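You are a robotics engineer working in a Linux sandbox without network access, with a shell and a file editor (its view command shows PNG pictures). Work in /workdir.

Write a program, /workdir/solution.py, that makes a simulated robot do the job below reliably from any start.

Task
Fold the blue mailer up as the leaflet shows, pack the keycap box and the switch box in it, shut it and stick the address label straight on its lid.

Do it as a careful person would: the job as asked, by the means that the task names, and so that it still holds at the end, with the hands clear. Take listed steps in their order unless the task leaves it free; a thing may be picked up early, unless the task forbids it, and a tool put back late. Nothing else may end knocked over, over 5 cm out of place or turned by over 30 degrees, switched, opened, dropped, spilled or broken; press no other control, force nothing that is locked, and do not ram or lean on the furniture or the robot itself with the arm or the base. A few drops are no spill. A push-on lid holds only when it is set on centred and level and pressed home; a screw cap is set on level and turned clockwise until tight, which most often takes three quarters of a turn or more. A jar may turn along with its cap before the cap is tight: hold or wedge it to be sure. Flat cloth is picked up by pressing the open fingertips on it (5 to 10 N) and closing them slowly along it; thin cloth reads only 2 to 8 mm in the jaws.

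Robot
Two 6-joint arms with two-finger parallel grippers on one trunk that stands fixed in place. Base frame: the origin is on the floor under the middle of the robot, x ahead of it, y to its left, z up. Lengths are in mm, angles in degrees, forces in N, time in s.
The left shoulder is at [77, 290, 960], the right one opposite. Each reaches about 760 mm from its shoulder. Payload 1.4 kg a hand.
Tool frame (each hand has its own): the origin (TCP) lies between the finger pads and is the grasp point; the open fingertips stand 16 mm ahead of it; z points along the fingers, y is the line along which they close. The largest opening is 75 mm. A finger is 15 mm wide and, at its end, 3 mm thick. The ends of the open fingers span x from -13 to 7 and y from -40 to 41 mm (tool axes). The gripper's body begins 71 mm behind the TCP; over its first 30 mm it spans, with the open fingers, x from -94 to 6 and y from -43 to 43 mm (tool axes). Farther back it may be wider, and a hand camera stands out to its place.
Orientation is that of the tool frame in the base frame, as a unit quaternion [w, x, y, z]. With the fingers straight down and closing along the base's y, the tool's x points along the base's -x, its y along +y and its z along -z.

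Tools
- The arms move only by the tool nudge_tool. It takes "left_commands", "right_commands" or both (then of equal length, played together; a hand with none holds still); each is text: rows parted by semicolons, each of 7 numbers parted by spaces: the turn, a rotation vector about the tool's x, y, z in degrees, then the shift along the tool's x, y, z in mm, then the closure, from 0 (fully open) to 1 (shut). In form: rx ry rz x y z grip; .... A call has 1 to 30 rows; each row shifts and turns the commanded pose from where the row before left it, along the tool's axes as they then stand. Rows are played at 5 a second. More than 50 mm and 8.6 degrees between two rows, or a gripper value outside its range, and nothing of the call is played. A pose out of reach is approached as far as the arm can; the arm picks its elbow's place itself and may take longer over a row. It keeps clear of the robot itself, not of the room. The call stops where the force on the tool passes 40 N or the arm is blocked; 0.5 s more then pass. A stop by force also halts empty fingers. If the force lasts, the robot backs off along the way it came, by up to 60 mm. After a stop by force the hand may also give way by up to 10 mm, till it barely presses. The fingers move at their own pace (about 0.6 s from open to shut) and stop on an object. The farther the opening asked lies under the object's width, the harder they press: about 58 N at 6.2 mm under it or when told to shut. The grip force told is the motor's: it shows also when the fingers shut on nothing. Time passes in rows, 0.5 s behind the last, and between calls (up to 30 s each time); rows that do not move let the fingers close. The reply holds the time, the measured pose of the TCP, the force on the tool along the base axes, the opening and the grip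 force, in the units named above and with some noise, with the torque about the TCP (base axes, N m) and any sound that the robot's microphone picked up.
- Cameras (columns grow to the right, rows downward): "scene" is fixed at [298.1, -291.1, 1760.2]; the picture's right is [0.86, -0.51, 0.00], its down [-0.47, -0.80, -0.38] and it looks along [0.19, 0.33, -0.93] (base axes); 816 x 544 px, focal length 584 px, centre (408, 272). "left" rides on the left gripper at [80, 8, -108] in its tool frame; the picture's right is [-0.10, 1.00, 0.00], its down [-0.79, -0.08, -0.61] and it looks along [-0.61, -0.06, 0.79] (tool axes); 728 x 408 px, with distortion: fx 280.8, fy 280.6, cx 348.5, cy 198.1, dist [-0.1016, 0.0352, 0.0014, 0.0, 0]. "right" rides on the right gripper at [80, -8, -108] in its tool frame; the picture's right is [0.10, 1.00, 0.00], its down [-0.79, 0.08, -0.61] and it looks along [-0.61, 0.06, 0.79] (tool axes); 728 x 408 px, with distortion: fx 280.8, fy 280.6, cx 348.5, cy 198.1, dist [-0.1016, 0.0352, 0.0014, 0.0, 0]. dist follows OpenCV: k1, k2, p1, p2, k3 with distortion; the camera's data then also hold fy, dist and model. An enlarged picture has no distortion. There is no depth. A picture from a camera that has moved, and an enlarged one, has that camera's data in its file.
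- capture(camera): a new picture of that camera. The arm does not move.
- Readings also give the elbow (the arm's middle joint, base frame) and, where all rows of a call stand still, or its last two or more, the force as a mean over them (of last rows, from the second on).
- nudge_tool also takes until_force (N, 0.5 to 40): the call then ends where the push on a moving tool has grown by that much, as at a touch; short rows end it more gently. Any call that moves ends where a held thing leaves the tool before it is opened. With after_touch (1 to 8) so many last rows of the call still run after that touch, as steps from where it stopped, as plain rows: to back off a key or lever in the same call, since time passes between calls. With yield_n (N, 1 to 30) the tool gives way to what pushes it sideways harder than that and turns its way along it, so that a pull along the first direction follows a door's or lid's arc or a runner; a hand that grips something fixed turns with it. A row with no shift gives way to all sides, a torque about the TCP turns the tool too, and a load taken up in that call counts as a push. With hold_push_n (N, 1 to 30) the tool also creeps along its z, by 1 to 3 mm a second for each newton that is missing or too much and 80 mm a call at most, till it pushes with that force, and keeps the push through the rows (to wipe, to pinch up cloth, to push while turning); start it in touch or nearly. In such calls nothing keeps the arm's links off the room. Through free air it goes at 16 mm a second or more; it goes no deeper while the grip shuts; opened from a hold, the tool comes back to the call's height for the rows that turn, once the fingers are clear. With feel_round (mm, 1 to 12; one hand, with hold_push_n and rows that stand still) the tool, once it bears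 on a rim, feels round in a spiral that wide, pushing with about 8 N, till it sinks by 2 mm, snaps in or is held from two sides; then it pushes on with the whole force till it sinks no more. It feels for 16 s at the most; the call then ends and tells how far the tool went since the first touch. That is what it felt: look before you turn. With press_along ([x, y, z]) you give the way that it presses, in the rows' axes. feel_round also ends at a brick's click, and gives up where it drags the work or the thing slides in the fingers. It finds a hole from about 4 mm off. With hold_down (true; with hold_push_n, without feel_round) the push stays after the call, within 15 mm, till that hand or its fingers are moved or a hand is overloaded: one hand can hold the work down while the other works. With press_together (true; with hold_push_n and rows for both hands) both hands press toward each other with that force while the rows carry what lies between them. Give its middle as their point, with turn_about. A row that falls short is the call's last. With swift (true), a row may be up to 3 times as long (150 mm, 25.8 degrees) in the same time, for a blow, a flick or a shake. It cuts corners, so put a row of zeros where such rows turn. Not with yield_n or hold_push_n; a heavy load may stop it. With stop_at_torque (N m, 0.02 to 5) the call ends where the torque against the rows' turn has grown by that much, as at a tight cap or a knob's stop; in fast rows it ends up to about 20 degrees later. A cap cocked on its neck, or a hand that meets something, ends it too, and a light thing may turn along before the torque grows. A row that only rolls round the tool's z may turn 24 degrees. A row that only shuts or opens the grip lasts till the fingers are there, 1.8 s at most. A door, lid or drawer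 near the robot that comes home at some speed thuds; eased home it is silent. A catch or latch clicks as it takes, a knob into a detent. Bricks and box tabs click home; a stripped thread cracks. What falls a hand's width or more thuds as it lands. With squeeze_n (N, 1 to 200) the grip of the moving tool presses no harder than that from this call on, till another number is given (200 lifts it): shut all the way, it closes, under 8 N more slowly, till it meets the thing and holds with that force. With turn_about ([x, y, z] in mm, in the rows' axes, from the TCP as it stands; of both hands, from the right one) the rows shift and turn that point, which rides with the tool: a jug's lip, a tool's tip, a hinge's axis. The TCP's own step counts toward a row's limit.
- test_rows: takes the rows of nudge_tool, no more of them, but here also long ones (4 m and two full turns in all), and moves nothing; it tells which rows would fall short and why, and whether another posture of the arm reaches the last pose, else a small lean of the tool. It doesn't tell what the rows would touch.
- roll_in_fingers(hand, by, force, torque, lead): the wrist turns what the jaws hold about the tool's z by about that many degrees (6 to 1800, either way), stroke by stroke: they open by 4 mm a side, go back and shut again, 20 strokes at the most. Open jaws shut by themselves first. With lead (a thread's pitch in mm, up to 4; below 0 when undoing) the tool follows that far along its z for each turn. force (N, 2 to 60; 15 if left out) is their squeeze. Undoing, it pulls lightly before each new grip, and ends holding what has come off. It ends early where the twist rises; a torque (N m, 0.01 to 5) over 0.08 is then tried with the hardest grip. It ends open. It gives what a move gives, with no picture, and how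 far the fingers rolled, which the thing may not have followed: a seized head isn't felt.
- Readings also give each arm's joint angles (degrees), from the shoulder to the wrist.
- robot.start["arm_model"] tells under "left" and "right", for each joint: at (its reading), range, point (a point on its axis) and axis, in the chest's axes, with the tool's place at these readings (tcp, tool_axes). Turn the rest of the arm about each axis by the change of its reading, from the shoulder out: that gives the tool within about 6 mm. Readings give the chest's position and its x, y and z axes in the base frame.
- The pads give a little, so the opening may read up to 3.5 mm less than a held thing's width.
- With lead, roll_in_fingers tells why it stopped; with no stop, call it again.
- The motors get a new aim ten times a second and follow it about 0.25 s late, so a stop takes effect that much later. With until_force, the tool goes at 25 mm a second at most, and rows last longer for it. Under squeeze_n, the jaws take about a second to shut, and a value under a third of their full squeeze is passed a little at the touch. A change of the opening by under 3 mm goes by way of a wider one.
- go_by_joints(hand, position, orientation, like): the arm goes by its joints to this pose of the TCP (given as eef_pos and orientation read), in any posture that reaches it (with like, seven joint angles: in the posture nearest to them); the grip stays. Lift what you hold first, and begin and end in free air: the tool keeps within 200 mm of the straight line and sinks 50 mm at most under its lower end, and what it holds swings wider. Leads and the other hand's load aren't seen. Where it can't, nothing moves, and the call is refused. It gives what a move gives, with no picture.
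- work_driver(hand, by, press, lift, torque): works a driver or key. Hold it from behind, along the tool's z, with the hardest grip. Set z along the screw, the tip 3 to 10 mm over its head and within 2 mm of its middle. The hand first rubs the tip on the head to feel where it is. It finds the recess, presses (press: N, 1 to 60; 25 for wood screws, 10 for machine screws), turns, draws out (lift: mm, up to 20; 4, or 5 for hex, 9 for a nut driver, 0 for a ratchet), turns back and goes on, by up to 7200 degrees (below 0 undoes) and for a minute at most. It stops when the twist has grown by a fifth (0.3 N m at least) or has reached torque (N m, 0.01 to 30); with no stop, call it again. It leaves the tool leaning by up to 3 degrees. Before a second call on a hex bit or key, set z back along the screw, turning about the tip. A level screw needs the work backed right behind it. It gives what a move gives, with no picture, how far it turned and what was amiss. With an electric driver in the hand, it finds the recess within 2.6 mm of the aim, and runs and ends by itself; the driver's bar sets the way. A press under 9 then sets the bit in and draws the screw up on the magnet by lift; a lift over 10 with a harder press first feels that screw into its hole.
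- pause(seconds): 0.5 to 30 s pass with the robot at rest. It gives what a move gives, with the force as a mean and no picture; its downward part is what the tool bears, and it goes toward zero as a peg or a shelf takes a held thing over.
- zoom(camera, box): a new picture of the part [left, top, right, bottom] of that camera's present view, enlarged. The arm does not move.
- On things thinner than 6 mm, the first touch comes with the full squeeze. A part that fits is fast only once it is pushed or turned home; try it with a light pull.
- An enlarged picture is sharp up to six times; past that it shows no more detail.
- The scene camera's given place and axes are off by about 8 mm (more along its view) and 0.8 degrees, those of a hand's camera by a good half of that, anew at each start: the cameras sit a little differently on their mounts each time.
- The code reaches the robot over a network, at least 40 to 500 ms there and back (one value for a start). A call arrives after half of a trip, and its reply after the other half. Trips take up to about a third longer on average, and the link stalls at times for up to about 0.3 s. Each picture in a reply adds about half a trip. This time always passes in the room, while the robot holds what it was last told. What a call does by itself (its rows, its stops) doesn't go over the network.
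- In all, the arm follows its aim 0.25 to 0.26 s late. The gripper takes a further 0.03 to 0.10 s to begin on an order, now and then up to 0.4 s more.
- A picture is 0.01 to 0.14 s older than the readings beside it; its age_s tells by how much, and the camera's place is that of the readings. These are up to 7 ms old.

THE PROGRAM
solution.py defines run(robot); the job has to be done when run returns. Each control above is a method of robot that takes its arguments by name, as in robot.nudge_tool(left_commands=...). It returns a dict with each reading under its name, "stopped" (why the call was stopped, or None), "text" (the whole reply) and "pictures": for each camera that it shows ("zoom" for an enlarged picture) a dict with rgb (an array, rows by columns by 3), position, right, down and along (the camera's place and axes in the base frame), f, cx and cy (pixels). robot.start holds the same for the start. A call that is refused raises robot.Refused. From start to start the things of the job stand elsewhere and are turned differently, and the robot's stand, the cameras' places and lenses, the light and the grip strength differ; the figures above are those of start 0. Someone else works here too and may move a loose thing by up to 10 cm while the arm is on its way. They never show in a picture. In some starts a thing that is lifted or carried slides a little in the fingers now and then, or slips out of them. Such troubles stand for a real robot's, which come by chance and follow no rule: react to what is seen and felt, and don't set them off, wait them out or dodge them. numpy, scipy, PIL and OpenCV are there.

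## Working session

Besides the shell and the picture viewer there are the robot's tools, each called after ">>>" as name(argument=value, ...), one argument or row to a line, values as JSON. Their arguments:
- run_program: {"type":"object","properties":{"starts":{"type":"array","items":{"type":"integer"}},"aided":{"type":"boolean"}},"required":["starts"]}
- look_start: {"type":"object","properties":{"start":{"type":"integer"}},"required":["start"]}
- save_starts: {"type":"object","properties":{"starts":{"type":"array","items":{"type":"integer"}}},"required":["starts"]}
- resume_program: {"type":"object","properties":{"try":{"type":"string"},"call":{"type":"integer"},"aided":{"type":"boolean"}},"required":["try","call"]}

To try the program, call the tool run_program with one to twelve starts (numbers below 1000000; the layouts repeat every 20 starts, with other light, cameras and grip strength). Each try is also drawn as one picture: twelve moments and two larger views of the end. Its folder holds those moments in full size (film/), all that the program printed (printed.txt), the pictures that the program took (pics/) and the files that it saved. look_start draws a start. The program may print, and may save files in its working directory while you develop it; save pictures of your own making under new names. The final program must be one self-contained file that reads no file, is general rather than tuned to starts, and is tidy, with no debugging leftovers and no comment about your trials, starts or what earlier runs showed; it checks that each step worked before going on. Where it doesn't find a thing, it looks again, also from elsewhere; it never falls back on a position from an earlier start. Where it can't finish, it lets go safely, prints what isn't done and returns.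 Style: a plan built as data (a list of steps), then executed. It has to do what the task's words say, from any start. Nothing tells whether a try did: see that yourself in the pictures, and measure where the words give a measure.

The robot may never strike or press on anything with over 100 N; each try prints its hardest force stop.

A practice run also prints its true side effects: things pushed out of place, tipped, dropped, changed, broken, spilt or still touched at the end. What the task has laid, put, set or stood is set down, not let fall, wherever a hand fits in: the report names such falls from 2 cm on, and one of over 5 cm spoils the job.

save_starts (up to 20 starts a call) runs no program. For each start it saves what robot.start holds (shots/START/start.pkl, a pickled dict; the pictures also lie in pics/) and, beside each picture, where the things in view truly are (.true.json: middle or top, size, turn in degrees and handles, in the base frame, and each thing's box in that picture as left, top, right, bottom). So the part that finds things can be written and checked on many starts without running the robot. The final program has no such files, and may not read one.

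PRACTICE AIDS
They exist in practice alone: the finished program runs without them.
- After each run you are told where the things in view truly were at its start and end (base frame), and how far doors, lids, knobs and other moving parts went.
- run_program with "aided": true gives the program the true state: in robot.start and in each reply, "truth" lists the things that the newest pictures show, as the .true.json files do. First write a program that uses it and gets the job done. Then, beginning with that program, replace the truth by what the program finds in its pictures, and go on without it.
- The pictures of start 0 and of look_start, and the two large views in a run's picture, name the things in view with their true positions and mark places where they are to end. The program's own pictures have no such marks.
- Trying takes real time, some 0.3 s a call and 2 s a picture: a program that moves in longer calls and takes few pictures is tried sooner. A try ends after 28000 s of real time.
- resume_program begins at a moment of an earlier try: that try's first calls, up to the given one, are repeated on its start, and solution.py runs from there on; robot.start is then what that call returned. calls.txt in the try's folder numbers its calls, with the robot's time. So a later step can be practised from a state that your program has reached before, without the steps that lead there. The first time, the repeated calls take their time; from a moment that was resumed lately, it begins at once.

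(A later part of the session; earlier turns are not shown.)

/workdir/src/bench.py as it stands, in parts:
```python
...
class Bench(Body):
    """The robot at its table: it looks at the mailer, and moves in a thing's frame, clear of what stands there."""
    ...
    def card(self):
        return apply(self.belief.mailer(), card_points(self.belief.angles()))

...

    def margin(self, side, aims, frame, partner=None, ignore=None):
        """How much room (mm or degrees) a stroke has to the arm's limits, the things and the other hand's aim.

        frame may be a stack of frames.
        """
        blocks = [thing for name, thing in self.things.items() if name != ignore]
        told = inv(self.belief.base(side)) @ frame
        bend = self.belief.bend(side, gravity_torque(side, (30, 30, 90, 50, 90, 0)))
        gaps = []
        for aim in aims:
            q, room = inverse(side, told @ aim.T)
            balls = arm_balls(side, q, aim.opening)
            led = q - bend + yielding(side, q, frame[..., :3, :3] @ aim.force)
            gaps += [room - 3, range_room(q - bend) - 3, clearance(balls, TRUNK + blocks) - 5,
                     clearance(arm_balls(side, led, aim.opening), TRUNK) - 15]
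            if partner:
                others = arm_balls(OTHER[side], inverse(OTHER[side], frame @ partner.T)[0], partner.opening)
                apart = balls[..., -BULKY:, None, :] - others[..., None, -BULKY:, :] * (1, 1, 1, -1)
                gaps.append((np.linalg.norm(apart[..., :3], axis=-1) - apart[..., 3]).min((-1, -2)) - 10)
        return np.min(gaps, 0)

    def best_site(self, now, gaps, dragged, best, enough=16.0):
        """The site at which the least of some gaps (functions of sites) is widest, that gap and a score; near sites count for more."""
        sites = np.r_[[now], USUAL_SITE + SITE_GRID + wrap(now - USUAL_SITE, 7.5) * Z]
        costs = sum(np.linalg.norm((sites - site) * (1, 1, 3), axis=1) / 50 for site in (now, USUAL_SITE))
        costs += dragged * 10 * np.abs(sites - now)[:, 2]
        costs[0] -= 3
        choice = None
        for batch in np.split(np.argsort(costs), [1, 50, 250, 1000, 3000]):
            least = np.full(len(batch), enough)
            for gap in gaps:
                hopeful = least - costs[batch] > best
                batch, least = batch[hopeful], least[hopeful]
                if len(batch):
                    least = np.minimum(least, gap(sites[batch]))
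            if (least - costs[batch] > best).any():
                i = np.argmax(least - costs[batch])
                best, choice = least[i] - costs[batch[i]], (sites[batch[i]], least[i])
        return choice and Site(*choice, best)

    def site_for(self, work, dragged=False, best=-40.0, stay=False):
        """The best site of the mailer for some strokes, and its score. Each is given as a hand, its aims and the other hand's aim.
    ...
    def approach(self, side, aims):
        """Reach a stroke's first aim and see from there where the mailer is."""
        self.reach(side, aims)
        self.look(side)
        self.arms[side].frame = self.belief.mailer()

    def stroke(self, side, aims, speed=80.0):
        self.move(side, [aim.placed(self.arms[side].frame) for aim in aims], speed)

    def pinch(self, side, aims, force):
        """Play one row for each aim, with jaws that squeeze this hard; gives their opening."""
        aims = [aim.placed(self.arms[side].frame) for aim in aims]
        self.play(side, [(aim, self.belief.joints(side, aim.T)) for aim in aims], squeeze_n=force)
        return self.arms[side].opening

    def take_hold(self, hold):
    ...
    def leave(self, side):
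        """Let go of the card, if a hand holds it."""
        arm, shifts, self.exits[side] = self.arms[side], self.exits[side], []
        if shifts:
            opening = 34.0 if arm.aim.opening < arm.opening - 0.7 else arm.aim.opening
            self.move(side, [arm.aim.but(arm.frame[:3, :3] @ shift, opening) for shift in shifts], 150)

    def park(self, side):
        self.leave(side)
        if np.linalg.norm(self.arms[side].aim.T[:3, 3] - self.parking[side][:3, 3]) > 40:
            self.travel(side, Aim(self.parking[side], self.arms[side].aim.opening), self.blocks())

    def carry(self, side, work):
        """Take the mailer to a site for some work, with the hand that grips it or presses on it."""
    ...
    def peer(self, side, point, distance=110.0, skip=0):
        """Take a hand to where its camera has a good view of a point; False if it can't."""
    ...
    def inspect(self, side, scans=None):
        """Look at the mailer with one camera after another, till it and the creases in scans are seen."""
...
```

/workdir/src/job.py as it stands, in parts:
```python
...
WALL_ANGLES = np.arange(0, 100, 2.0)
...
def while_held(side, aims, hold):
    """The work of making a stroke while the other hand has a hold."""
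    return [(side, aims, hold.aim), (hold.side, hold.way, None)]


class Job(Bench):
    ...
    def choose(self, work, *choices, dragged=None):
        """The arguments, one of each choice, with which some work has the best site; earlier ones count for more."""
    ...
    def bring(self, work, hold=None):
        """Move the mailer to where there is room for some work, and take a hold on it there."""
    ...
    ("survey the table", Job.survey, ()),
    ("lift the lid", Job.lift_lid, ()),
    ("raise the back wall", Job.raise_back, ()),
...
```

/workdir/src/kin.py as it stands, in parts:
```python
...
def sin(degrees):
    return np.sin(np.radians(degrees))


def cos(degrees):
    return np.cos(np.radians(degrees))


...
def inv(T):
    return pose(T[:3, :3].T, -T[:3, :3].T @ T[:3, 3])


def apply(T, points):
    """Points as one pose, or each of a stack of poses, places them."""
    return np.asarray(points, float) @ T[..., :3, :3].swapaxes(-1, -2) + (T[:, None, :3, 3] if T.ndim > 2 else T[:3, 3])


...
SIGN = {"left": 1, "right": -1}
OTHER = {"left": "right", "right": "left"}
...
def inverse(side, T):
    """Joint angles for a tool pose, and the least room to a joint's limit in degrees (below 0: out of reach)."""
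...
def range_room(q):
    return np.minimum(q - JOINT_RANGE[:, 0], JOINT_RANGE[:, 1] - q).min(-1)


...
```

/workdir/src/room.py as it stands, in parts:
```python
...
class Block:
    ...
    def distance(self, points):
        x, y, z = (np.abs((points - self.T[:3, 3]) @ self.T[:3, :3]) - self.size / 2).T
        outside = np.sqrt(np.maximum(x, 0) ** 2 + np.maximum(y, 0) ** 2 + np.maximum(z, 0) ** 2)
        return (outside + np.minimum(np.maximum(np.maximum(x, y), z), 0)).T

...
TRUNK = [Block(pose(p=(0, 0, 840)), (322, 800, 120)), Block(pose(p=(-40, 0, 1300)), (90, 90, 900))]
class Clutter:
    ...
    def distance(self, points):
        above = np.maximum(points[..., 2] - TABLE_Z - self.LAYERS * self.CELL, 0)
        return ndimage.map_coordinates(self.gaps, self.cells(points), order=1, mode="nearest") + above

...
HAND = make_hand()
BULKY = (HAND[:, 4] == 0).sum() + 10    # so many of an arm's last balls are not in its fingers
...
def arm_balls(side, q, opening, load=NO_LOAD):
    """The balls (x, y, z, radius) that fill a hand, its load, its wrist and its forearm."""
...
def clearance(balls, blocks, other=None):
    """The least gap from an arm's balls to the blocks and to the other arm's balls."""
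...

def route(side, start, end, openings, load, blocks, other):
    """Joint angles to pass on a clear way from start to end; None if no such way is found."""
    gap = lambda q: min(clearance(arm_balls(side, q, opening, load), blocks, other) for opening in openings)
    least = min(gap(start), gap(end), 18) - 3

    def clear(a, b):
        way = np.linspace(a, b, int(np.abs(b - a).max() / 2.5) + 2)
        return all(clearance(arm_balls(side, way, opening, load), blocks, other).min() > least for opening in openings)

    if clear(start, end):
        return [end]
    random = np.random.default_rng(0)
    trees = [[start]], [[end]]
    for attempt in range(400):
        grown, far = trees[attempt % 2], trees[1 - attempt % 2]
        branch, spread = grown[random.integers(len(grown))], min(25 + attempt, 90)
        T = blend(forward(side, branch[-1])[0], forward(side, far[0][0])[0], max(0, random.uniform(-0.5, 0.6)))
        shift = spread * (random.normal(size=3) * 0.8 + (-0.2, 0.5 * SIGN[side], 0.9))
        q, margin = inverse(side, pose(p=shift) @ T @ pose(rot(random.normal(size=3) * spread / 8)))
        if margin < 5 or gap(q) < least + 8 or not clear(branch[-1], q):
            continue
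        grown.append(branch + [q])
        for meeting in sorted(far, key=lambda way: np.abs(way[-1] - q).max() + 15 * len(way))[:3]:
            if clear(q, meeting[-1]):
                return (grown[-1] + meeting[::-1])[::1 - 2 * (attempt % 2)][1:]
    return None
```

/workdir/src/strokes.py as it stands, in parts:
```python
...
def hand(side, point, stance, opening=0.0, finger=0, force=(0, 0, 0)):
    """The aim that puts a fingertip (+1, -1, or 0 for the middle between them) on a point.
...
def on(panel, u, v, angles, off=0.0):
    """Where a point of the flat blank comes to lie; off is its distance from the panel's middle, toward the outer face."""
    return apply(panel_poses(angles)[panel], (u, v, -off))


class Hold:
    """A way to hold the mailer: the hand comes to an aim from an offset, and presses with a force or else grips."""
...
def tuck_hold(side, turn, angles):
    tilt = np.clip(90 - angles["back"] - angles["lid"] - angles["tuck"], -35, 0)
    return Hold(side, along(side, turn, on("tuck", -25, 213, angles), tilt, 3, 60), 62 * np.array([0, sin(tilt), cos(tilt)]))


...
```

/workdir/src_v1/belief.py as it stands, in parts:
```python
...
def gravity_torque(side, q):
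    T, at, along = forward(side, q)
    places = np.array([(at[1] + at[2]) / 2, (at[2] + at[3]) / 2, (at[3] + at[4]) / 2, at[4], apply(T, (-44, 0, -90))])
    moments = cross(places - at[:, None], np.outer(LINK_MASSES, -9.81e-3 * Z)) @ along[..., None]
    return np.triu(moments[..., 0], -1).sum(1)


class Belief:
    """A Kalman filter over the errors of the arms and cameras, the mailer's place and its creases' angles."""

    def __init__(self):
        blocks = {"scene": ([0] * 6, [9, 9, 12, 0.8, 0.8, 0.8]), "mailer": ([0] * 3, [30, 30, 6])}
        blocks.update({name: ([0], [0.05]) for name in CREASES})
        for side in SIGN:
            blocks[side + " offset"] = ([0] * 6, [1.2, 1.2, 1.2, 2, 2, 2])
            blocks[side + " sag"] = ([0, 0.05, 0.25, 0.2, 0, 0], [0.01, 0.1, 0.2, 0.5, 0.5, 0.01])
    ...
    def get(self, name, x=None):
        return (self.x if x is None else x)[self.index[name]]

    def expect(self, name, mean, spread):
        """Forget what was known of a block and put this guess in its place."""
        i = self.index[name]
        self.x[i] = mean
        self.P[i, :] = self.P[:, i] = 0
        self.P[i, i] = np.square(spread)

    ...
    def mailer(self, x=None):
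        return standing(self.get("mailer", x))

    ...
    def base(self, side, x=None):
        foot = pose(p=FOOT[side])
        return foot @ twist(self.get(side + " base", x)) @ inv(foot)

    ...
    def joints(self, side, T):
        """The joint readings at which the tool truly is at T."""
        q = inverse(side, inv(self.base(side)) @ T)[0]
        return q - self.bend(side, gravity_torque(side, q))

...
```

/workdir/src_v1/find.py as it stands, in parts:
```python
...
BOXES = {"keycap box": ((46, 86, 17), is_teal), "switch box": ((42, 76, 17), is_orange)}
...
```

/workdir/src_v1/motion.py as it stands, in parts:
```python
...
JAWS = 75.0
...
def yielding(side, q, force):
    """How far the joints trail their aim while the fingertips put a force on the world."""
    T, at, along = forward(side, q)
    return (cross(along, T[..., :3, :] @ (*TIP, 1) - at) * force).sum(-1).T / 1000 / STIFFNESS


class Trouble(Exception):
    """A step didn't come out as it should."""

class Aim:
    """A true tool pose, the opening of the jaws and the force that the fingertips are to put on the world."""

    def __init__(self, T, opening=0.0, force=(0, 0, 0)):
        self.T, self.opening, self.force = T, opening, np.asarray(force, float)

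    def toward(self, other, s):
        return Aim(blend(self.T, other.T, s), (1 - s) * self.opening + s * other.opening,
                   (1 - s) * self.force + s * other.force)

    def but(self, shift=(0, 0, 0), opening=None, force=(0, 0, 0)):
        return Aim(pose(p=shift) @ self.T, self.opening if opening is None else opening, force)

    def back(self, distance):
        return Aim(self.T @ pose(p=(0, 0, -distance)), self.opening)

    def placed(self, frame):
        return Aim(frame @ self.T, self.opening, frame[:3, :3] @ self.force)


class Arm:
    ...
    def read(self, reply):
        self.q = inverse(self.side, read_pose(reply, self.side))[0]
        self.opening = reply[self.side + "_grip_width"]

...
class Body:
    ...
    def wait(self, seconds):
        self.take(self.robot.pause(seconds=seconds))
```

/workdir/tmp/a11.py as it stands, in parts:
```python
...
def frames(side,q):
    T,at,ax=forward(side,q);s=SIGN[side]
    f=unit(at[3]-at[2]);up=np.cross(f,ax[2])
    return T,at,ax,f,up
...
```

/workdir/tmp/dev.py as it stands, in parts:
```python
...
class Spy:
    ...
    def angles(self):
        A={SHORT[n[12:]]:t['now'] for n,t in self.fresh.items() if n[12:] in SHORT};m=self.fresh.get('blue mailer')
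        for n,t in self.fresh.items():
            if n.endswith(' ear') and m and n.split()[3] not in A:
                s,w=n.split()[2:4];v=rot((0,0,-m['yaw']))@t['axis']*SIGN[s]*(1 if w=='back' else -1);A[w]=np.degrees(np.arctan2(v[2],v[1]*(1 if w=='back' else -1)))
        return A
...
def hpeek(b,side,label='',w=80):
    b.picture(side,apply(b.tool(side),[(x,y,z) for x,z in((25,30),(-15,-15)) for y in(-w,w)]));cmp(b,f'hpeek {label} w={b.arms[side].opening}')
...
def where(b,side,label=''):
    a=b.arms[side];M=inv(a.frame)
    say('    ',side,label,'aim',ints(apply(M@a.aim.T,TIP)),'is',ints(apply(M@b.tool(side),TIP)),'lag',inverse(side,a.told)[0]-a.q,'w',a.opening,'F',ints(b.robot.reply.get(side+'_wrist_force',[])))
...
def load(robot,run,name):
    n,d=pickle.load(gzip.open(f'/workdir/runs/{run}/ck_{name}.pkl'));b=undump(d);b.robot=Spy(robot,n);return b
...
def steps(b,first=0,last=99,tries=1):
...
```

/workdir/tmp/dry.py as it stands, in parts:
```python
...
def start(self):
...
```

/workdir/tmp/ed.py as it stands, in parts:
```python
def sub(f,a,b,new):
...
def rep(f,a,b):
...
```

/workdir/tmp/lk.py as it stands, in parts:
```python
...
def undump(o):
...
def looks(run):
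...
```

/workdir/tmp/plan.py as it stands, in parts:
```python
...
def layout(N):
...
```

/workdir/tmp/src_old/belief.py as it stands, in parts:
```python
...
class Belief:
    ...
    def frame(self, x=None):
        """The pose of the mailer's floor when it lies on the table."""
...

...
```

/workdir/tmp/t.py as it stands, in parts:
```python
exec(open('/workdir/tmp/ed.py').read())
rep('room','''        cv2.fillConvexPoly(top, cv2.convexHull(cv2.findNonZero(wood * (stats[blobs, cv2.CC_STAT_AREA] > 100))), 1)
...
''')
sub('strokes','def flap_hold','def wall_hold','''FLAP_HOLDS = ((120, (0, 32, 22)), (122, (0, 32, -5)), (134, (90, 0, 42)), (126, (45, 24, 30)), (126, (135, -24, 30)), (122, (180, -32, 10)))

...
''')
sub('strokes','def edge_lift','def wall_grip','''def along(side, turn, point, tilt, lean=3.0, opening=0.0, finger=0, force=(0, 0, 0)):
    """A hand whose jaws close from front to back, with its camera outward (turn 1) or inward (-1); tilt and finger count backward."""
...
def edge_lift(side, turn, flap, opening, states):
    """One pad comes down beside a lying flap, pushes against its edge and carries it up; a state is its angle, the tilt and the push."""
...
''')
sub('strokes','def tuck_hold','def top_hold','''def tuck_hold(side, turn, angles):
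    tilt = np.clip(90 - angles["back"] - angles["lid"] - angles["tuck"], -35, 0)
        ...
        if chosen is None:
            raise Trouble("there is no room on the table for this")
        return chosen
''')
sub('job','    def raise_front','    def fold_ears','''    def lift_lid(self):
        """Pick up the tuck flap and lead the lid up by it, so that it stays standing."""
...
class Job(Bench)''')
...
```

View /workdir/tmp/a.png

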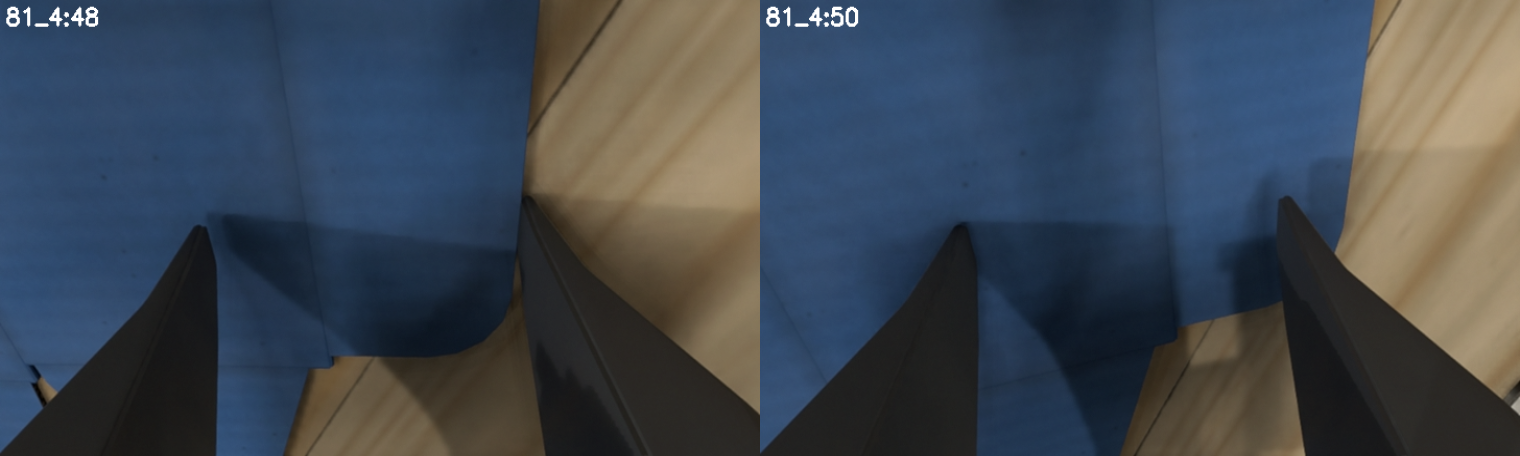

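```bash
cd /workdir; cat tmp/ed.py tmp/lib.py; cat > tmp/e.py <<'E'
exec(open('/workdir/tmp/ed.py').read())
sub('strokes','FLAP_HOLDS =','def wall_hold','''FLAP_SPOTS = [((120, -6), (0, 32, 22)), ((122, -6), (0, 32, -5)), ((150, -6), (90, 0, 42)), ((150, -6), (45, 24, 30))]
LID_SPOTS = [((30, 120), stance) for stance in ((45, 0, 35), (90, -20, 35), (0, 32, 22), (90, 0, 42), (0, 32, -5))]


def spot_hold(side, spot, stance):
    return Hold(side, hand(side, (*spot, 2.5), stance), (0, 0, 50), 12)


''')
sub('strokes','def tuck_hold','def top_hold','''def tuck_hold(side, angles):
    tilt = np.clip(90 - angles["back"] - angles["lid"] - angles["tuck"], -35, 0)
    return Hold(side, hand(side, on("tuck", -25, 213, angles), (90, tilt, 3), 60), 62 * np.array([0, sin(tilt), cos(tilt)]))


''')
sub('strokes','def along','def wall_grip','''def edge_lift(side, flap, lean, push, angles):
    """One pad comes down beside a lying flap, pushes against its edge and carries it up through some angles."""
    x, crease, width, outward = {"front": (-22, -50.5, 56.6, -1), "tuck": (-25, 204.7, 50.0, 1)}[flap]

    def aim(angle, push, gap=0.0, z=-1.5, down=0.0):
        point = (x, crease + outward * (width * cos(angle) + gap), width * (sin(angle) - sin(angles[0])) + z + 6 * sin(lean))
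        return hand(side, point, (90, 7 * outward, lean), JAWS, outward, (0, -outward * push, -down))

    first = angles[0]
    gap = 10 + width * (1 - cos(first))
    landing = [aim(first, 0, gap, 45), aim(first, 0, gap, 6), aim(first, 0, gap, down=2)] + [aim(first, push, down=2)] * 4
    return landing + [aim(angle, push * cos(0.7 * angle)) for angle in angles]


def edge_bend(side, flap, lean, push):
    """A first lift, which leaves the edge clear of the table."""
    return edge_lift(side, flap, lean, push, (0, 15, 30, 42))


def front_push(side, lean):
    lift = edge_lift(side, "front", lean, 2.5, (14, 30, 45, 60))
    return lift + [hand(side, on("front", -22, -94, {"front": angle}, 1.5), (90, -8 - angle / 10, lean), opening, -1,
                        force * np.array([0, sin(angle), cos(angle)]))
                   for angle, opening, force in ((80, 50, 2), (95, 36, 2), (115, 24, 2), (135, 24, 2), (155, 24, 4.5))]


def tuck_pinch(side, lean, opening):
    return hand(side, (-25, 205, 10), (90, -4, lean), opening, 1, (0, -2, 0))


def tuck_lift(side, lean):
    return edge_lift(side, "tuck", lean, 2.5, (14, 30, 45, 60)) + [tuck_pinch(side, lean, 50).but((0, 3, 18)), tuck_pinch(side, lean, 44)]


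def lid_arc(side, lean):
    """The jaws hold the tuck flap's foot and lead it round the back wall's crease, pulling the lid straight."""
    way = []
    for angle, tilt, pull in ((0, 18, 0), (10, 18, 0), (25, 18, 0), (45, 18, 0), (60, 18, 0.5), (75, 18, 0.5), (92, 18, 0.5),
                              (105, 18, 1), (120, 28, 1), (130, 33, 1.2), (140, 37, 1.5), (150, 40, 1.5)):
        outward, onward = np.array([[0, cos(angle), sin(angle)], [0, -sin(angle), cos(angle)]])
        point = (-25, 50.5 - 8 * sin(tilt), 8 * cos(tilt)) + 154.2 * outward
        way.append(hand(side, point, (90, -tilt, lean), force=(pull * outward + onward) * (angle > 0)))
    return way


''')
E
python3 tmp/e.py; cat tmp/plan.py | head -30
```

```text
def sub(f,a,b,new):
    f='/workdir/src/'+f+'.py';s=open(f).read();i=s.index(a);j=s.index(b,i) if b else len(s);open(f,'w').write(s[:i]+new+s[j:])
def rep(f,a,b):
    f='/workdir/src/'+f+'.py';s=open(f).read();assert a in s,a;open(f,'w').write(s.replace(a,b))
import pickle,sys,glob,os,time
for _f in open('/workdir/src/ORDER').read().split():
    exec(compile(open(f'/workdir/src/{_f}').read(),f'/workdir/src/{_f}','exec'))
np.set_printoptions(suppress=True,linewidth=200,precision=1)
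def overlay(view,T,angles,name=None,k=1):
    im=cv2.resize(np.ascontiguousarray(view.rgb[...,::-1]).astype(np.uint8),None,fx=k,fy=k)
    for n,P in panel_poses(angles).items():
        p=(view.project(apply(T@P,[(x,y,0) for x,y in PANELS[n][3]]))+.5)*k-.5
        cv2.polylines(im,[np.round(p*8).astype(np.int32)],True,(0,255,255),1,cv2.LINE_AA,shift=3)
    if name: cv2.imwrite(name,im)
    return im
exec(open('/workdir/tmp/lk.py').read());import json
def layout(N):
    d=pickle.load(open(f'/workdir/tmp/lay/{N}.pkl','rb'));site=d.pop('site');th={}
    for n,v in d.items(): c=Clutter if n=='clutter' else Block;o=c.__new__(c);o.__dict__.update(v);th[n]=o
    return site,th
def plan_pic(site,th,label='',angles={}):
    k=2.5;X_,Y_=np.mgrid[780:60:-k,470:-470:-k];P=np.stack([X_,Y_,0*X_+745],-1)
    im=np.full(P.shape,90,np.uint8);c=th['clutter'];im[c.support(P)>0]=(150,190,215)
    for z,col in((745,(140,140,140)),(780,(60,60,160)),(850,(20,20,90))): P[...,2]=z;im[c.distance(P)<0]=col
    px=lambda p:np.int32(np.c_[(470-p[:,1])/k,(780-p[:,0])/k])
    for n,t in th.items():
        if n!='clutter': cv2.fillConvexPoly(im,px(apply(t.T,rectangle(*t.size[:2]))),{'k':(150,150,0),'s':(0,120,255),'f':(30,30,30),'l':(255,255,255)}[n[0]])
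    for n,Q in panel_poses(angles).items(): cv2.polylines(im,[px(apply(standing(site)@Q,[(x,y,0) for x,y in PANELS[n][3]]))],True,(200,60,0))
    cv2.line(im,*px(np.array([[161,400],[161,-400]])),(0,0,255));cv2.putText(im,str(label),(4,280),0,.6,(255,255,255),2)
    return im
if sys.argv[0].endswith('plan.py'):
    for N in range(20):
        if not os.path.exists(f'/workdir/tmp/lay/{N}.pkl'):
            st=pickle.load(open(f'/workdir/shots/{N}/start.pkl','rb'));T={t['name']:t for f in glob.glob(f'/workdir/shots/{N}/pics/*.true.json') for t in json.load(open(f))['things']}
            v=View('scene',st['pictures']['scene']);v=View('scene',st['pictures']['scene'],None,white_balance(v))
            for s in SIGN: b=shading_balls(s,inverse(s,read_pose(st,s))[0],75);v.cover(apply(inv(v.told),b[:,:3]),b[:,3]+12)
            P=lambda n,h:standing((*T[n]['centre'][:2],T[n]['yaw']),h);th={n:box_block(n,P(n,17)) for n in BOXES if n in T};M=P('blue mailer',1.45)
            if 'address label' in T: l=P('address label',75);th.update(feeder=feeder_block(l),label=Block(l,(*LABEL,10)))
            known=[np.concatenate([p+d for d in np.r_[np.eye(3),-np.eye(3)]*16]) for p in [apply(M,EDGES[n][0]) for n in PANELS]+[apply(t.T,cuboid(t.size)+(0,0,t.size[2]/2)) for t in th.values()]]
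            th['clutter']=Clutter(v,v.told,known);pickle.dump({'site':site_of(M),**{k:t.__dict__ for k,t in th.items()}},open(f'/workdir/tmp/lay/{N}.pkl','wb'))
    ims=[plan_pic(*layout(N),N) for N in range(20)];cv2.imwrite('/workdir/tmp/a.png',np.vstack([np.hstack(ims[i:i+5]) for i in range(0,20,5)]))
```

```bash
cd /workdir; python3 tmp/plan.py
```

```text
(no output)
```

View /workdir/tmp/a.png

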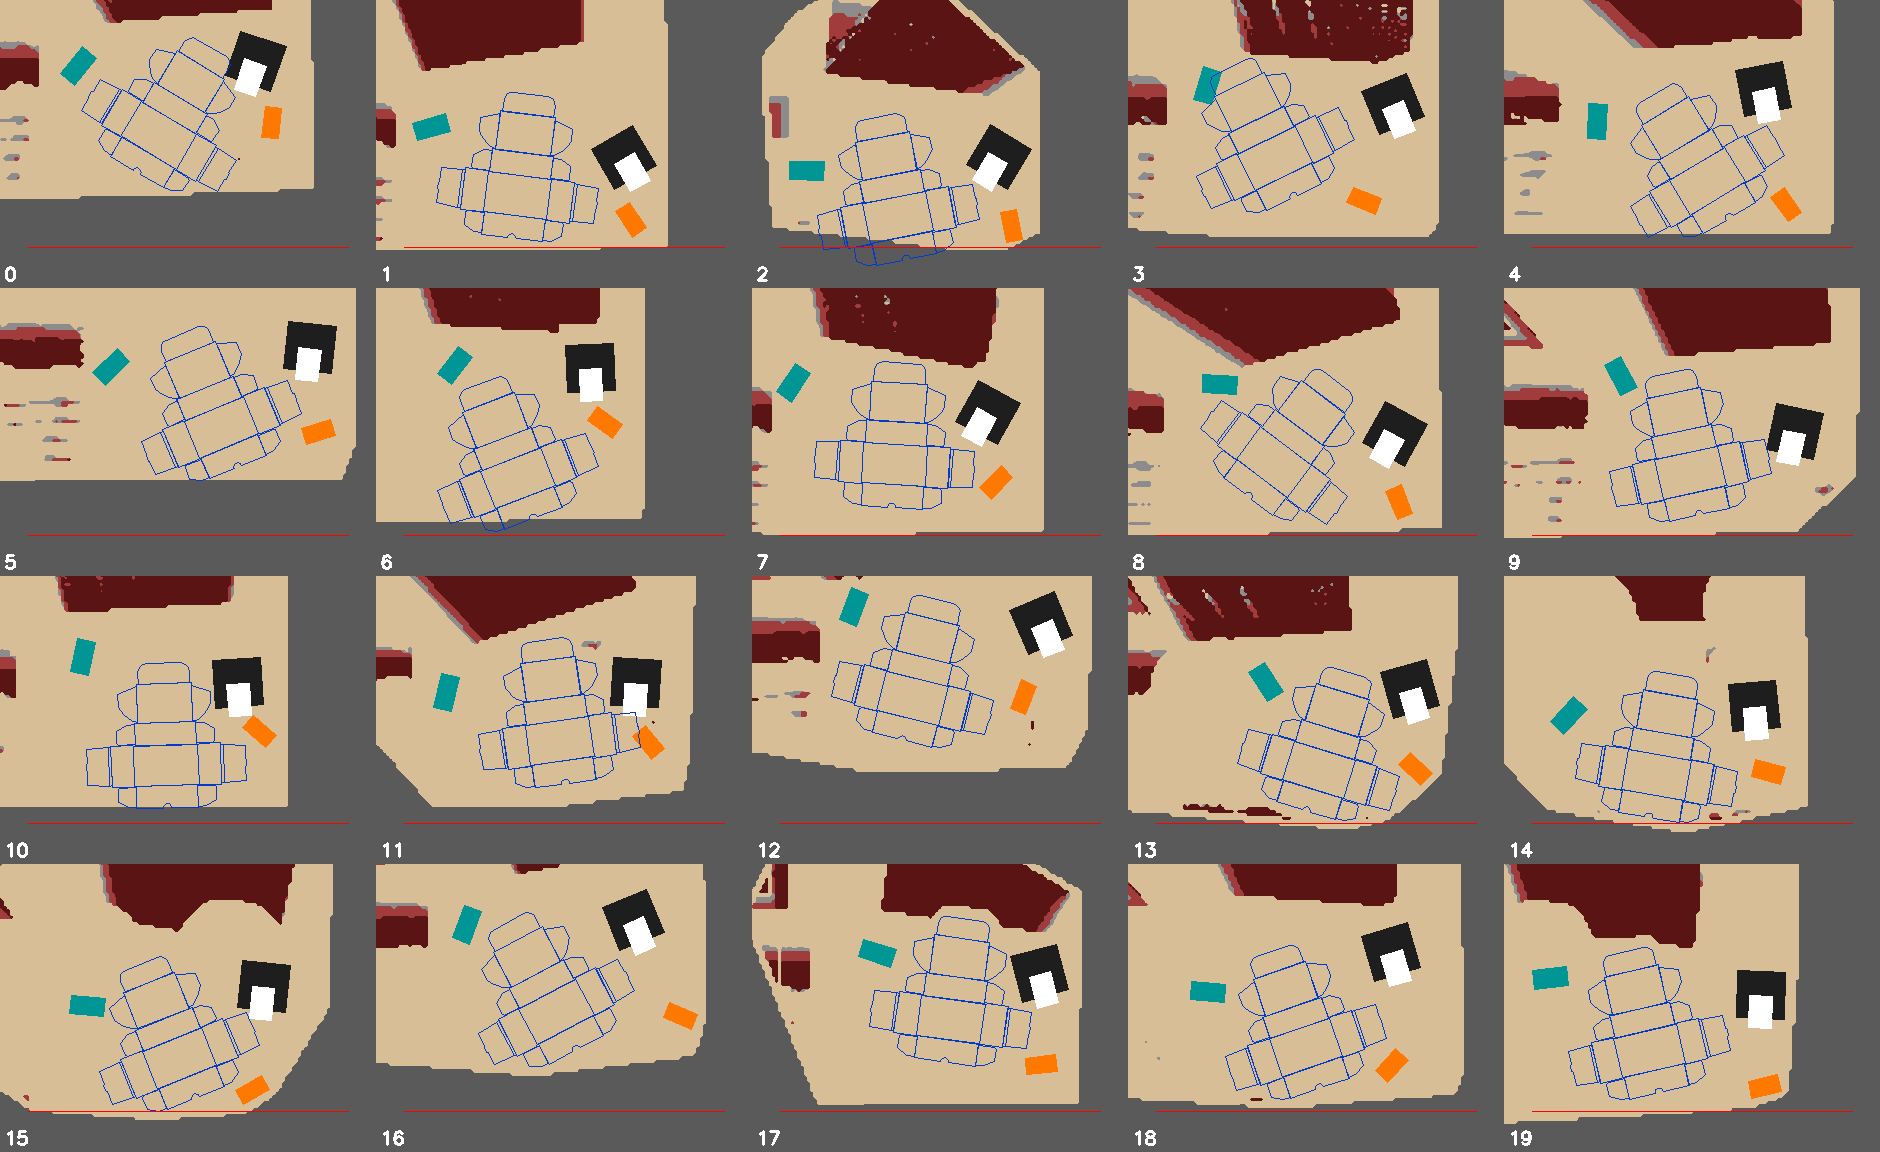

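```bash
cd /workdir; cat > tmp/e.py <<'E'
exec(open('/workdir/tmp/ed.py').read())
sub('job','    def lift_lid','    def fold_ears','''    def bend_edge(self, flap, stroke, spots):
        """Hold the blank down at one of some spots, bend a flap's edge up and follow with a stroke; gives the hand and its lean."""
        def work(spot, lean, side):
            return while_held(side, stroke(side, lean)[::3], spot_hold(OTHER[side], *spot))

        spot, lean, side = self.choose(work, spots, LEANS, SIGN)
        self.bring(work(spot, lean, side), spot_hold(OTHER[side], *spot))
        bend = edge_bend(side, flap, lean, 5.0 if spot in LID_SPOTS else 3.3)
        self.approach(side, bend)
        self.exits[side] = [(0, 0, 0), (0, 0, 62)]
        self.belief.expect(flap, 30, 20)
        self.stroke(side, bend + stroke(side, lean), 50)
        return side, lean

    def raise_front(self, if_room=False):
        """Lift the front wall by its edge and push it in as far as it goes, so that it springs back to upright."""
        if self.angle("front") > 79:
            return
        try:
            side, lean = self.bend_edge("front", front_push, LID_SPOTS if self.angle("back") < 5 else FLAP_SPOTS)
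        except NoRoom:
            if if_room:
                return
            raise
        upright = front_push(side, lean)[-5]
        self.wait(6)
        self.pinch(side, [upright.but(-4 * Y)], 50)
        self.leave(side)
        self.leave(OTHER[side])
        self.belief.expect("front", 82, 4)
        self.inspect(side, {"front": WALL_ANGLES})
        if self.angle("front") < 79:
            raise Trouble("the front wall leans out")

    def grip_tuck(self):
        """Stand the tuck flap up and grip its foot."""
        side, lean = self.bend_edge("tuck", tuck_lift, LID_SPOTS)
        if not 1 < self.pinch(side, [tuck_pinch(side, lean, opening) for opening in (32, 20, 10, 0, 0, 0)], 50) < 6:
            raise Trouble("the tuck flap didn't come up")
        self.belief.expect("tuck", 94, 3)
        self.park(OTHER[side])

    def lead_lid(self, first, last, seconds):
        """Lead the lid by its tuck flap along a part of its arc, keep it there and come back with it."""
        def work(spot, lean, side):
            return while_held(side, lid_arc(side, lean)[last:first:-2], spot_hold(OTHER[side], *spot))

        side = next((side for side, arm in self.arms.items() if self.exits[side] and not arm.aim.force.any()), None)
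        spot, lean, chosen = self.choose(work, FLAP_SPOTS, LEANS, [side] if side else SIGN, dragged=False)
        if not side:
            self.take_hold(tuck_hold(chosen, self.belief.angles()))
        side, arc = chosen, lid_arc(chosen, lean)
        self.carry(side, work(spot, lean, side))
        self.take_hold(spot_hold(OTHER[side], *spot))
        self.stroke(side, arc[first:last + 1], 100)
        self.wait(seconds)
        self.stroke(side, [aim.but() for aim in arc[last - 1:last // 2:-1]], 150)
        return side

    def lift_lid(self):
        """Bend the back wall till the lid stays clear of the table."""
        side = self.lead_lid(0, 7, 2)
        for crease, angle, spread in (("back", 58, 5), ("lid", 3, 4), ("tuck", 47, 5)):
            self.belief.expect(crease, angle, spread)
        self.park(OTHER[side])

    def raise_back(self):
        """Lead the lid over to the front as far as it goes, so that the back wall springs back to upright."""
        side = self.lead_lid(4, 11, 9)
        self.exits[side] = [(0, 0, 0), (0, -22, 55)]
        self.leave(side)
        for crease, angle, spread in (("back", 80, 5), ("lid", 1, 3), ("tuck", 22, 8)):
            self.belief.expect(crease, angle, spread)
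        self.leave(OTHER[side])
        self.peer(side, apply(self.belief.mailer(), (0, 0, 70)))
        self.inspect(side, {"back": WALL_ANGLES})
        if self.angle("back") < 74:
            raise Trouble("the back wall leans out")

''')
rep('job','''    ("lift the lid", Job.lift_lid, ()),''','''    ("raise the front wall, if there is room yet", Job.raise_front, (True,)),
    ("grip the tuck flap", Job.grip_tuck, ()),
    ("lift the lid", Job.lift_lid, ()),''')
for f in('job','bench'): rep(f,'Trouble("there is no room on the table for this")','NoRoom')
rep('motion','''class Aim:''','''class NoRoom(Trouble):
    def __str__(self):
        return "there is no room on the table for this"


class Aim:''')
rep('strokes','FLAP_SPOTS =','LEANS = (3, 22)\nFLAP_SPOTS =')
rep('strokes',' + z + 6 * sin(lean))',' + z + 5 * sin(lean))')
E
python3 tmp/e.py; cat > tmp/f1.py <<'E'
exec(open('/workdir/tmp/plan.py').read())
class Fake:
    def __init__(s,n): s.start=pickle.load(open(f'/workdir/shots/{n}/start.pkl','rb'))
def job(N):
    j=Job(Fake(N));site,j.things=layout(N);j.belief.expect('mailer',site,1)
    for n in BOXES:
        if n in j.things and j.things[n].distance(j.card()).min()<3: del j.things[n]
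    return j
if sys.argv[0].endswith('f1.py'):
  for N in map(int,sys.argv[1:]):
    j=job(N);o=[]
    for st in(front_push,tuck_lift):
        for lean in LEANS:
            for s in SIGN:
                r=j.site_for([(s,st(s,lean)[::3],None)],True);o.append(f'{r.room:4.0f}@{np.linalg.norm(r.place-j.belief.get("mailer")):<4.0f}' if r else '    -    ')
        o.append('|')
    print(f'{N:2d}',*o)
E
export OMP_NUM_THREADS=1 OPENBLAS_NUM_THREADS=1; time (python3 tmp/f1.py $(seq 0 9) > tmp/o1 & python3 tmp/f1.py $(seq 10 19) > tmp/o2; wait); cat tmp/o1 tmp/o2
```

```text
 0   16@32     -0@64     16@32     16@32   |  -20@200   -33@162   -25@194   -13@97   |
 1   16@60     12@44     16@60     16@60   |   13@66    -26@169    16@35    -26@78   |
 2   -7@73    -19@84    -10@73    -19@84   |  -27@0     -26@201    -9@0     -26@141  |
 3   16@14     16@14     16@14     16@14   |   16@110   -24@246    16@56    -18@233  |
 4   16@0       1@23     13@49     11@26   |   11@62    -26@98     16@0     -26@87   |
 5   16@53     16@0      16@0      16@0    |  -26@262      -      -18@148      -     |
 6   16@16      3@46      8@31      3@46   |   16@33    -26@229    16@0     -26@185  |
 7   13@0      16@0      13@0      16@0    |   13@132   -26@195    16@109   -26@108  |
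 8    5@73     -8@54     15@12     16@0    |   15@120     9@86     12@120    16@26   |
 9    6@7       4@39      4@27      4@39   |    9@100   -18@128    16@56     -7@90   |
10   16@32     16@53     16@53     16@53   |   16@144   -26@142    16@36    -19@75   |
11   16@0      16@0      16@0      16@0    |   11@149   -26@151    16@97    -18@123  |
12   16@0      16@66     16@0      16@0    |  -23@228      -      -24@196   -24@178  |
13    8@58      9@58      9@58      9@58   |  -26@113    -7@55    -15@98      6@18   |
14    9@68     16@53      9@68     16@53   |   10@74    -26@126    11@74    -16@40   |
15    0@12    -18@86    -10@12    -18@86   |    4@39    -26@135    13@19    -27@92   |
16   16@0      16@0      16@0      16@0    |   -6@143      -       16@79       -     |
17   16@13     16@13     16@13     16@13   |   -6@193   -26@122    16@172    13@136  |
18   16@0      16@46     16@14     16@46   |   -3@63    -26@148    12@16    -26@109  |
19   10@11     -5@23      8@24     -1@23   |  -13@66    -26@208    -1@57    -26@165  |
real	0m5.613s
user	0m10.458s
sys	0m0.239s
```

```bash
cd /workdir; cat > tmp/r.py <<'E'

def run(robot):
    b=load(robot,'077_start4',4)
    st=Bench.stroke
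    def st2(b,side,aims,speed=80.):
        if speed==50 and len(aims)>10:
            for i,j in((0,9),(9,11),(11,18),(18,22),(22,99)): st(b,side,aims[i:j],speed);where(b,side,j);hpeek(b,side,j)
        else: st(b,side,aims,speed)
    Bench.stroke=st2
    steps(b,4,8)
E
./mk tmp/r.py
```

```text
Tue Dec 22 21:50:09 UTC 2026
```

>>> resume_program(
  try="077_start4",
  call=31,
  aided=true,
)

```text
start 4: the program ran to its end; ended at 81 s after 16 calls; force stops 0; side effects: post box front is still touched; post box lid is still touched; picture: runs/082_start4/film.png
truly, at the start (base frame, mm): blue mailer middle [325.0, -43.0, 741.0], turned -59.0 degrees; keycap box middle [476.0, 233.0, 748.0], turned -90.0 degrees; blue mailer inside top [329.0, -41.0, 743.0], turned -59.0 degrees; switch box middle [267.0, -240.0, 748.0], turned -54.0 degrees; address label middle [514.0, -192.0, 815.0], turned -79.0 degrees; blue mailer left outer wall middle [269.0, 50.0, 741.0], turned to -0.0 degrees (shut 90.0, open 0.0); blue mailer left wall top middle [253.0, 78.0, 741.0], turned to -0.0 degrees (shut 90.0, open 0.0); blue mailer right front ear middle [310.0, -168.0, 741.0], turned to -0.0 degrees (shut 90.0, open 0.0); blue mailer left inner wall middle [237.0, 104.0, 741.0], turned to -0.0 degrees (shut 90.0, open 0.0); blue mailer left front ear middle [208.0, 2.0, 741.0], turned to -0.0 degrees (shut 90.0, open 0.0); blue mailer left back ear middle [341.0, 82.0, 741.0], turned to 0.0 degrees (shut 90.0, open 0.0); blue mailer right wall top middle [398.0, -164.0, 741.0], turned to -0.0 degrees (shut 90.0, open 0.0); blue mailer right inner wall middle [414.0, -190.0, 741.0], turned to -0.0 degrees (shut 90.0, open 0.0); blue mailer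 right outer wall middle [381.0, -136.0, 741.0], turned to -0.0 degrees (shut 90.0, open 0.0); blue mailer front wall middle [258.0, -83.0, 741.0], turned to 0.0 degrees (shut 90.0, open 0.0); blue mailer back wall middle [393.0, -2.0, 741.0], turned to -0.0 degrees (shut 90.0, open 0.0)
truly, at the end (base frame, mm): blue mailer middle [345.0, -48.0, 747.0], turned -58.0 degrees; keycap box middle [476.0, 233.0, 748.0], turned -90.0 degrees; blue mailer inside top [349.0, -46.0, 748.0], turned -58.0 degrees; switch box middle [267.0, -240.0, 748.0], turned -54.0 degrees; address label middle [514.0, -192.0, 815.0], turned -79.0 degrees; blue mailer front wall middle [278.0, -89.0, 753.0], turned to 0.1 degrees (shut 90.0, open 0.0); blue mailer back wall middle [413.0, -7.0, 743.0], turned to 1.8 degrees (shut 90.0, open 0.0); blue mailer lid middle [479.0, 34.0, 741.0], turned to 2.3 degrees (shut 90.0, open 0.0); blue mailer right lid wing middle [526.0, -43.0, 742.0], turned to 0.2 degrees (shut 90.0, open 0.0); blue mailer right back ear middle [463.0, -92.0, 743.0], turned to 0.2 degrees (shut 90.0, open 0.0); blue mailer right front ear middle [331.0, -173.0, 753.0], turned to 0.0 degrees (shut 90.0, open 0.0); blue mailer left front ear middle [228.0, -4.0, 753.0], turned to 0.0 degrees (shut 90.0, open 0.0); blue mailer right outer wall middle [402.0, -141.0, 747.0], turned to 0.0 degrees (shut 90.0, open 0.0); blue mailer tuck flap middle [541.0, 72.0, 742.0], turned to 0.0 degrees (shut 90.0, open 0.0); blue mailer left lid wing middle [432.0, 110.0, 742.0], turned to 0.1 degrees (shut 90.0, open 0.0); blue mailer left back ear middle [360.0, 77.0, 743.0], turned to 0.0 degrees (shut 90.0, open 0.0)
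truly, parts that move: blue mailer left outer wall turns from 90 (shut) to 0 (open) degrees: -0 at the start, -0 to -0 on the way, 0 at the end; blue mailer left wall top turns from 90 (shut) to 0 (open) degrees: -0 at the start, -0 to -0 on the way, -0 at the end; blue mailer right front ear turns from 90 (shut) to 0 (open) degrees: -0 at the start, -0 to -0 on the way, 0 at the end; blue mailer left inner wall turns from 90 (shut) to 0 (open) degrees: -0 at the start, -0 to -0 on the way, -0 at the end; blue mailer left front ear turns from 90 (shut) to 0 (open) degrees: -0 at the start, -0 to -0 on the way, 0 at the end; blue mailer left back ear turns from 90 (shut) to 0 (open) degrees: 0 at the start, 0 to 0 on the way, 0 at the end; blue mailer right wall top turns from 90 (shut) to 0 (open) degrees: -0 at the start, -0 to -0 on the way, -0 at the end; blue mailer right inner wall turns from 90 (shut) to 0 (open) degrees: -0 at the start, -0 to -0 on the way, -0 at the end
```

```bash
cd /workdir; ./show 4
```

```text
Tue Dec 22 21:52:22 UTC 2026
=== runs/082_start4
## 4 raise the front wall, if there is room yet call 31 t 0 cpu 0
   chose (((30,120),(45,0,35)),22,'left')
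  33 l 111/126 327,-39,-59 err 2,4,0 
   site 350,-50,-59 9
  36 s 196/268 348,-46,-58 err 3,3,-0 
  40 r 141/160 348,-47,-58 err 3,2,-0 
  43 l 103/111 348,-46,-58 err 3,3,-0 
     left 9 aim 22,-68,20 is 18,-66,14 lag [-1.7 -1.2 -0.9  1.3  4.6 -1.6] w 75.1 F -4,-4,-3
  45 hpeek 9 w=75.1 348,-46,-58 err 3,2,-0 TILT 2 front=30/0
   ! 46 ['left hand out of reach, approached as far as the arm can: row 2 (row 2: the arm would meet the other arm; short by 8.0 mm and 0.0 degrees)']
TROUBLE 4 Trouble('the left arm was stopped (out of reach)') ['raise_front:side, lean = self.bend_edge("front", fro', 'bend_edge:self.stroke(side, bend + stroke(side, le', 'st2:for i,j in((0,9),(9,11)
  47 peek failed 348,-46,-58 err 3,2,-0 TILT 4 front=30/0
```

```bash
cd /workdir; cat > tmp/t.py <<'E'
exec(open('/workdir/tmp/lk.py').read())
E=looks('82_4');B=undump(E[45]['belief']);M=B.mailer()
h=spot_hold('right',(30,120),(45,0,35)).way[1].placed(M)
def balls(s,a,f=1): q=B.joints(s,a.T);return arm_balls(s,q+f*yielding(s,q,a.force),a.opening)
for a in edge_bend('left','front',22,5)[6:]:
    a=a.placed(M);o=[]
    for f,g in((0,0),(1,0),(1,1)):
        A,C=balls('left',a,f),balls('right',h,g);D=cdist(A[:,:3],C[:,:3])-A[:,3:]-C[:,3];i,j=np.unravel_index(D.argmin(),D.shape);o+=[round(D.min()),HAND[i,:3] if i<len(HAND) else i-len(HAND),HAND[j,:3] if j<len(HAND) else j-len(HAND)]
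    print(*o)
E
python3 tmp/t.py
```

```text
42 2 5 39 2 5 20 [-39.5   7.5 -31. ] [ -6.  31. -90.]
42 2 5 35 2 5 19 [-39.5   7.5 -31. ] [ -6.  31. -90.]
33 2 6 27 2 5 11 1 5
23 1 5 16 1 4 -3 1 5
12 1 5 5 1 4 -13 1 5
```

```bash
cd /workdir; cat > tmp/e.py <<'E'
exec(open('/workdir/tmp/ed.py').read())
sub('bench','''    def margin(''','    def best_site','''    def posture(self, side, aim, frame):
        """The room to an arm's limits at an aim, its balls, and its balls as the motors are told it."""
        q, room = inverse(side, inv(self.belief.base(side)) @ frame @ aim.T)
        read = q - self.belief.bend(side, USUAL_TORQUE)
        led = read + yielding(side, q, frame[..., :3, :3] @ aim.force)
        return np.minimum(room, range_room(read)), arm_balls(side, q, aim.opening), arm_balls(side, led, aim.opening)

    def margin(self, side, aims, frame, partner=None, ignore=None):
        """How much room (mm or degrees) a stroke has to the arm's limits, the things and the other hand's aim.

        frame may be a stack of frames.
        """
        blocks = [thing for name, thing in self.things.items() if name != ignore]
        gaps = []
        for aim in aims:
            room, balls, led = self.posture(side, aim, frame)
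            gaps += [room - 3, clearance(balls, TRUNK + blocks) - 5, clearance(led, TRUNK) - 15]
            if partner:
                _, others, others_led = self.posture(OTHER[side], partner, frame)
                gaps += [arm_gap(led, others) - 20, arm_gap(led, others_led) - 4]
        return np.min(gaps, 0)

''')
rep('room','''def route(''','''def arm_gap(balls, others):
    """The least gap between two arms, but for their fingers."""
    a, b = balls[..., -BULKY:, :3], others[..., -BULKY:, :3]
    squares = (a * a).sum(-1)[..., None] + (b * b).sum(-1)[..., None, :] - 2 * a @ b.swapaxes(-1, -2)
    return (np.sqrt(np.abs(squares)) - balls[..., -BULKY:, 3:] - others[..., None, -BULKY:, 3]).min((-1, -2))


def route(''')
rep('belief','''class Belief:''','''USUAL_TORQUE = gravity_torque("left", (30, 30, 90, 50, 90, 0))


class Belief:''')
rep('job','''            return while_held(side, stroke(side, lean)[::3], spot_hold(OTHER[side], *spot))''','''            return while_held(side, edge_bend(side, flap, lean)[::5] + stroke(side, lean)[6::3], spot_hold(OTHER[side], *spot))''')
rep('job','edge_bend(side, flap, lean, 5.0 if spot in LID_SPOTS else 3.3)','edge_bend(side, flap, lean)')
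rep('job','LID_SPOTS if self.angle("back") < 5 else FLAP_SPOTS','FLAP_SPOTS')
rep('strokes','def edge_bend(side, flap, lean, push)','def edge_bend(side, flap, lean)')
rep('strokes','lean, push, (0, 15, 30, 42)','lean, 4, (0, 15, 30, 42)')
E
python3 tmp/e.py; python3 -c "
exec(open('/workdir/tmp/lib.py').read());print(USUAL_TORQUE,gravity_torque('right',(30,30,90,50,90,0)))"; ./mk tmp/r.py
```

```text
[ 0.   8.6  4.7  0.2  0.  -0. ] [ 0.   8.6  4.7  0.2  0.  -0. ]
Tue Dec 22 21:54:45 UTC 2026
```

>>> resume_program(
  try="077_start4",
  call=31,
  aided=true,
)

```text
start 4: the program ran to its end; ended at 114 s after 36 calls; force stops 0; side effects: none; picture: runs/083_start4/film.png
truly, at the start (base frame, mm): blue mailer middle [325.0, -43.0, 741.0], turned -59.0 degrees; keycap box middle [476.0, 233.0, 748.0], turned -90.0 degrees; blue mailer inside top [329.0, -41.0, 743.0], turned -59.0 degrees; switch box middle [267.0, -240.0, 748.0], turned -54.0 degrees; address label middle [514.0, -192.0, 815.0], turned -79.0 degrees; blue mailer left outer wall middle [269.0, 50.0, 741.0], turned to -0.0 degrees (shut 90.0, open 0.0); blue mailer left wall top middle [253.0, 78.0, 741.0], turned to -0.0 degrees (shut 90.0, open 0.0); blue mailer right front ear middle [310.0, -168.0, 741.0], turned to -0.0 degrees (shut 90.0, open 0.0); blue mailer left inner wall middle [237.0, 104.0, 741.0], turned to -0.0 degrees (shut 90.0, open 0.0); blue mailer left front ear middle [208.0, 2.0, 741.0], turned to -0.0 degrees (shut 90.0, open 0.0); blue mailer left back ear middle [341.0, 82.0, 741.0], turned to 0.0 degrees (shut 90.0, open 0.0); blue mailer right wall top middle [398.0, -164.0, 741.0], turned to -0.0 degrees (shut 90.0, open 0.0); blue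 mailer right inner wall middle [414.0, -190.0, 741.0], turned to -0.0 degrees (shut 90.0, open 0.0); blue mailer right outer wall middle [381.0, -136.0, 741.0], turned to -0.0 degrees (shut 90.0, open 0.0); blue mailer front wall middle [258.0, -83.0, 741.0], turned to 0.0 degrees (shut 90.0, open 0.0); blue mailer back wall middle [393.0, -2.0, 741.0], turned to -0.0 degrees (shut 90.0, open 0.0)
truly, at the end (base frame, mm): blue mailer middle [329.0, 15.0, 742.0], turned -64.0 degrees; keycap box middle [476.0, 233.0, 748.0], turned -90.0 degrees; blue mailer inside top [333.0, 17.0, 743.0], turned -64.0 degrees; switch box middle [267.0, -240.0, 748.0], turned -54.0 degrees; address label middle [514.0, -192.0, 815.0], turned -79.0 degrees; blue mailer front wall middle [259.0, -19.0, 742.0], turned to 1.1 degrees (shut 90.0, open 0.0); blue mailer back wall middle [401.0, 49.0, 742.0], turned to -0.1 degrees (shut 90.0, open 0.0); blue mailer left outer wall middle [282.0, 113.0, 742.0], turned to -0.0 degrees (shut 90.0, open 0.0); blue mailer left front ear middle [217.0, 70.0, 742.0], turned to 0.0 degrees (shut 90.0, open 0.0); blue mailer right outer wall middle [377.0, -83.0, 742.0], turned to -0.0 degrees (shut 90.0, open 0.0); blue mailer right front ear middle [302.0, -108.0, 742.0], turned to 0.0 degrees (shut 90.0, open 0.0); blue mailer left back ear middle [356.0, 138.0, 742.0], turned to 0.0 degrees (shut 90.0, open 0.0); blue mailer left wall top middle [268.0, 142.0, 742.0], turned to 0.0 degrees (shut 90.0, open 0.0); blue mailer right back ear middle [442.0, -40.0, 742.0], turned to 0.0 degrees (shut 90.0, open 0.0); blue mailer right wall top middle [391.0, -112.0, 742.0], turned to -0.5 degrees (shut 90.0, open 0.0); blue mailer left inner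 wall middle [255.0, 170.0, 742.0], turned to 0.0 degrees (shut 90.0, open 0.0)
truly, parts that move: blue mailer left outer wall turns from 90 (shut) to 0 (open) degrees: -0 at the start, -0 to -0 on the way, -0 at the end; blue mailer left wall top turns from 90 (shut) to 0 (open) degrees: -0 at the start, -0 to -0 on the way, 0 at the end; blue mailer right front ear turns from 90 (shut) to 0 (open) degrees: -0 at the start, -0 to -0 on the way, 0 at the end; blue mailer left inner wall turns from 90 (shut) to 0 (open) degrees: -0 at the start, -0 to -0 on the way, 0 at the end; blue mailer left front ear turns from 90 (shut) to 0 (open) degrees: -0 at the start, -0 to -0 on the way, 0 at the end; blue mailer left back ear turns from 90 (shut) to 0 (open) degrees: 0 at the start, 0 to 0 on the way, 0 at the end; blue mailer right wall top turns from 90 (shut) to 0 (open) degrees: -0 at the start, -0.5 to -0 on the way, -0.5 at the end; blue mailer right inner wall turns from 90 (shut) to 0 (open) degrees: -0 at the start, -0 to 0.7 on the way, 0.5 at the end
```

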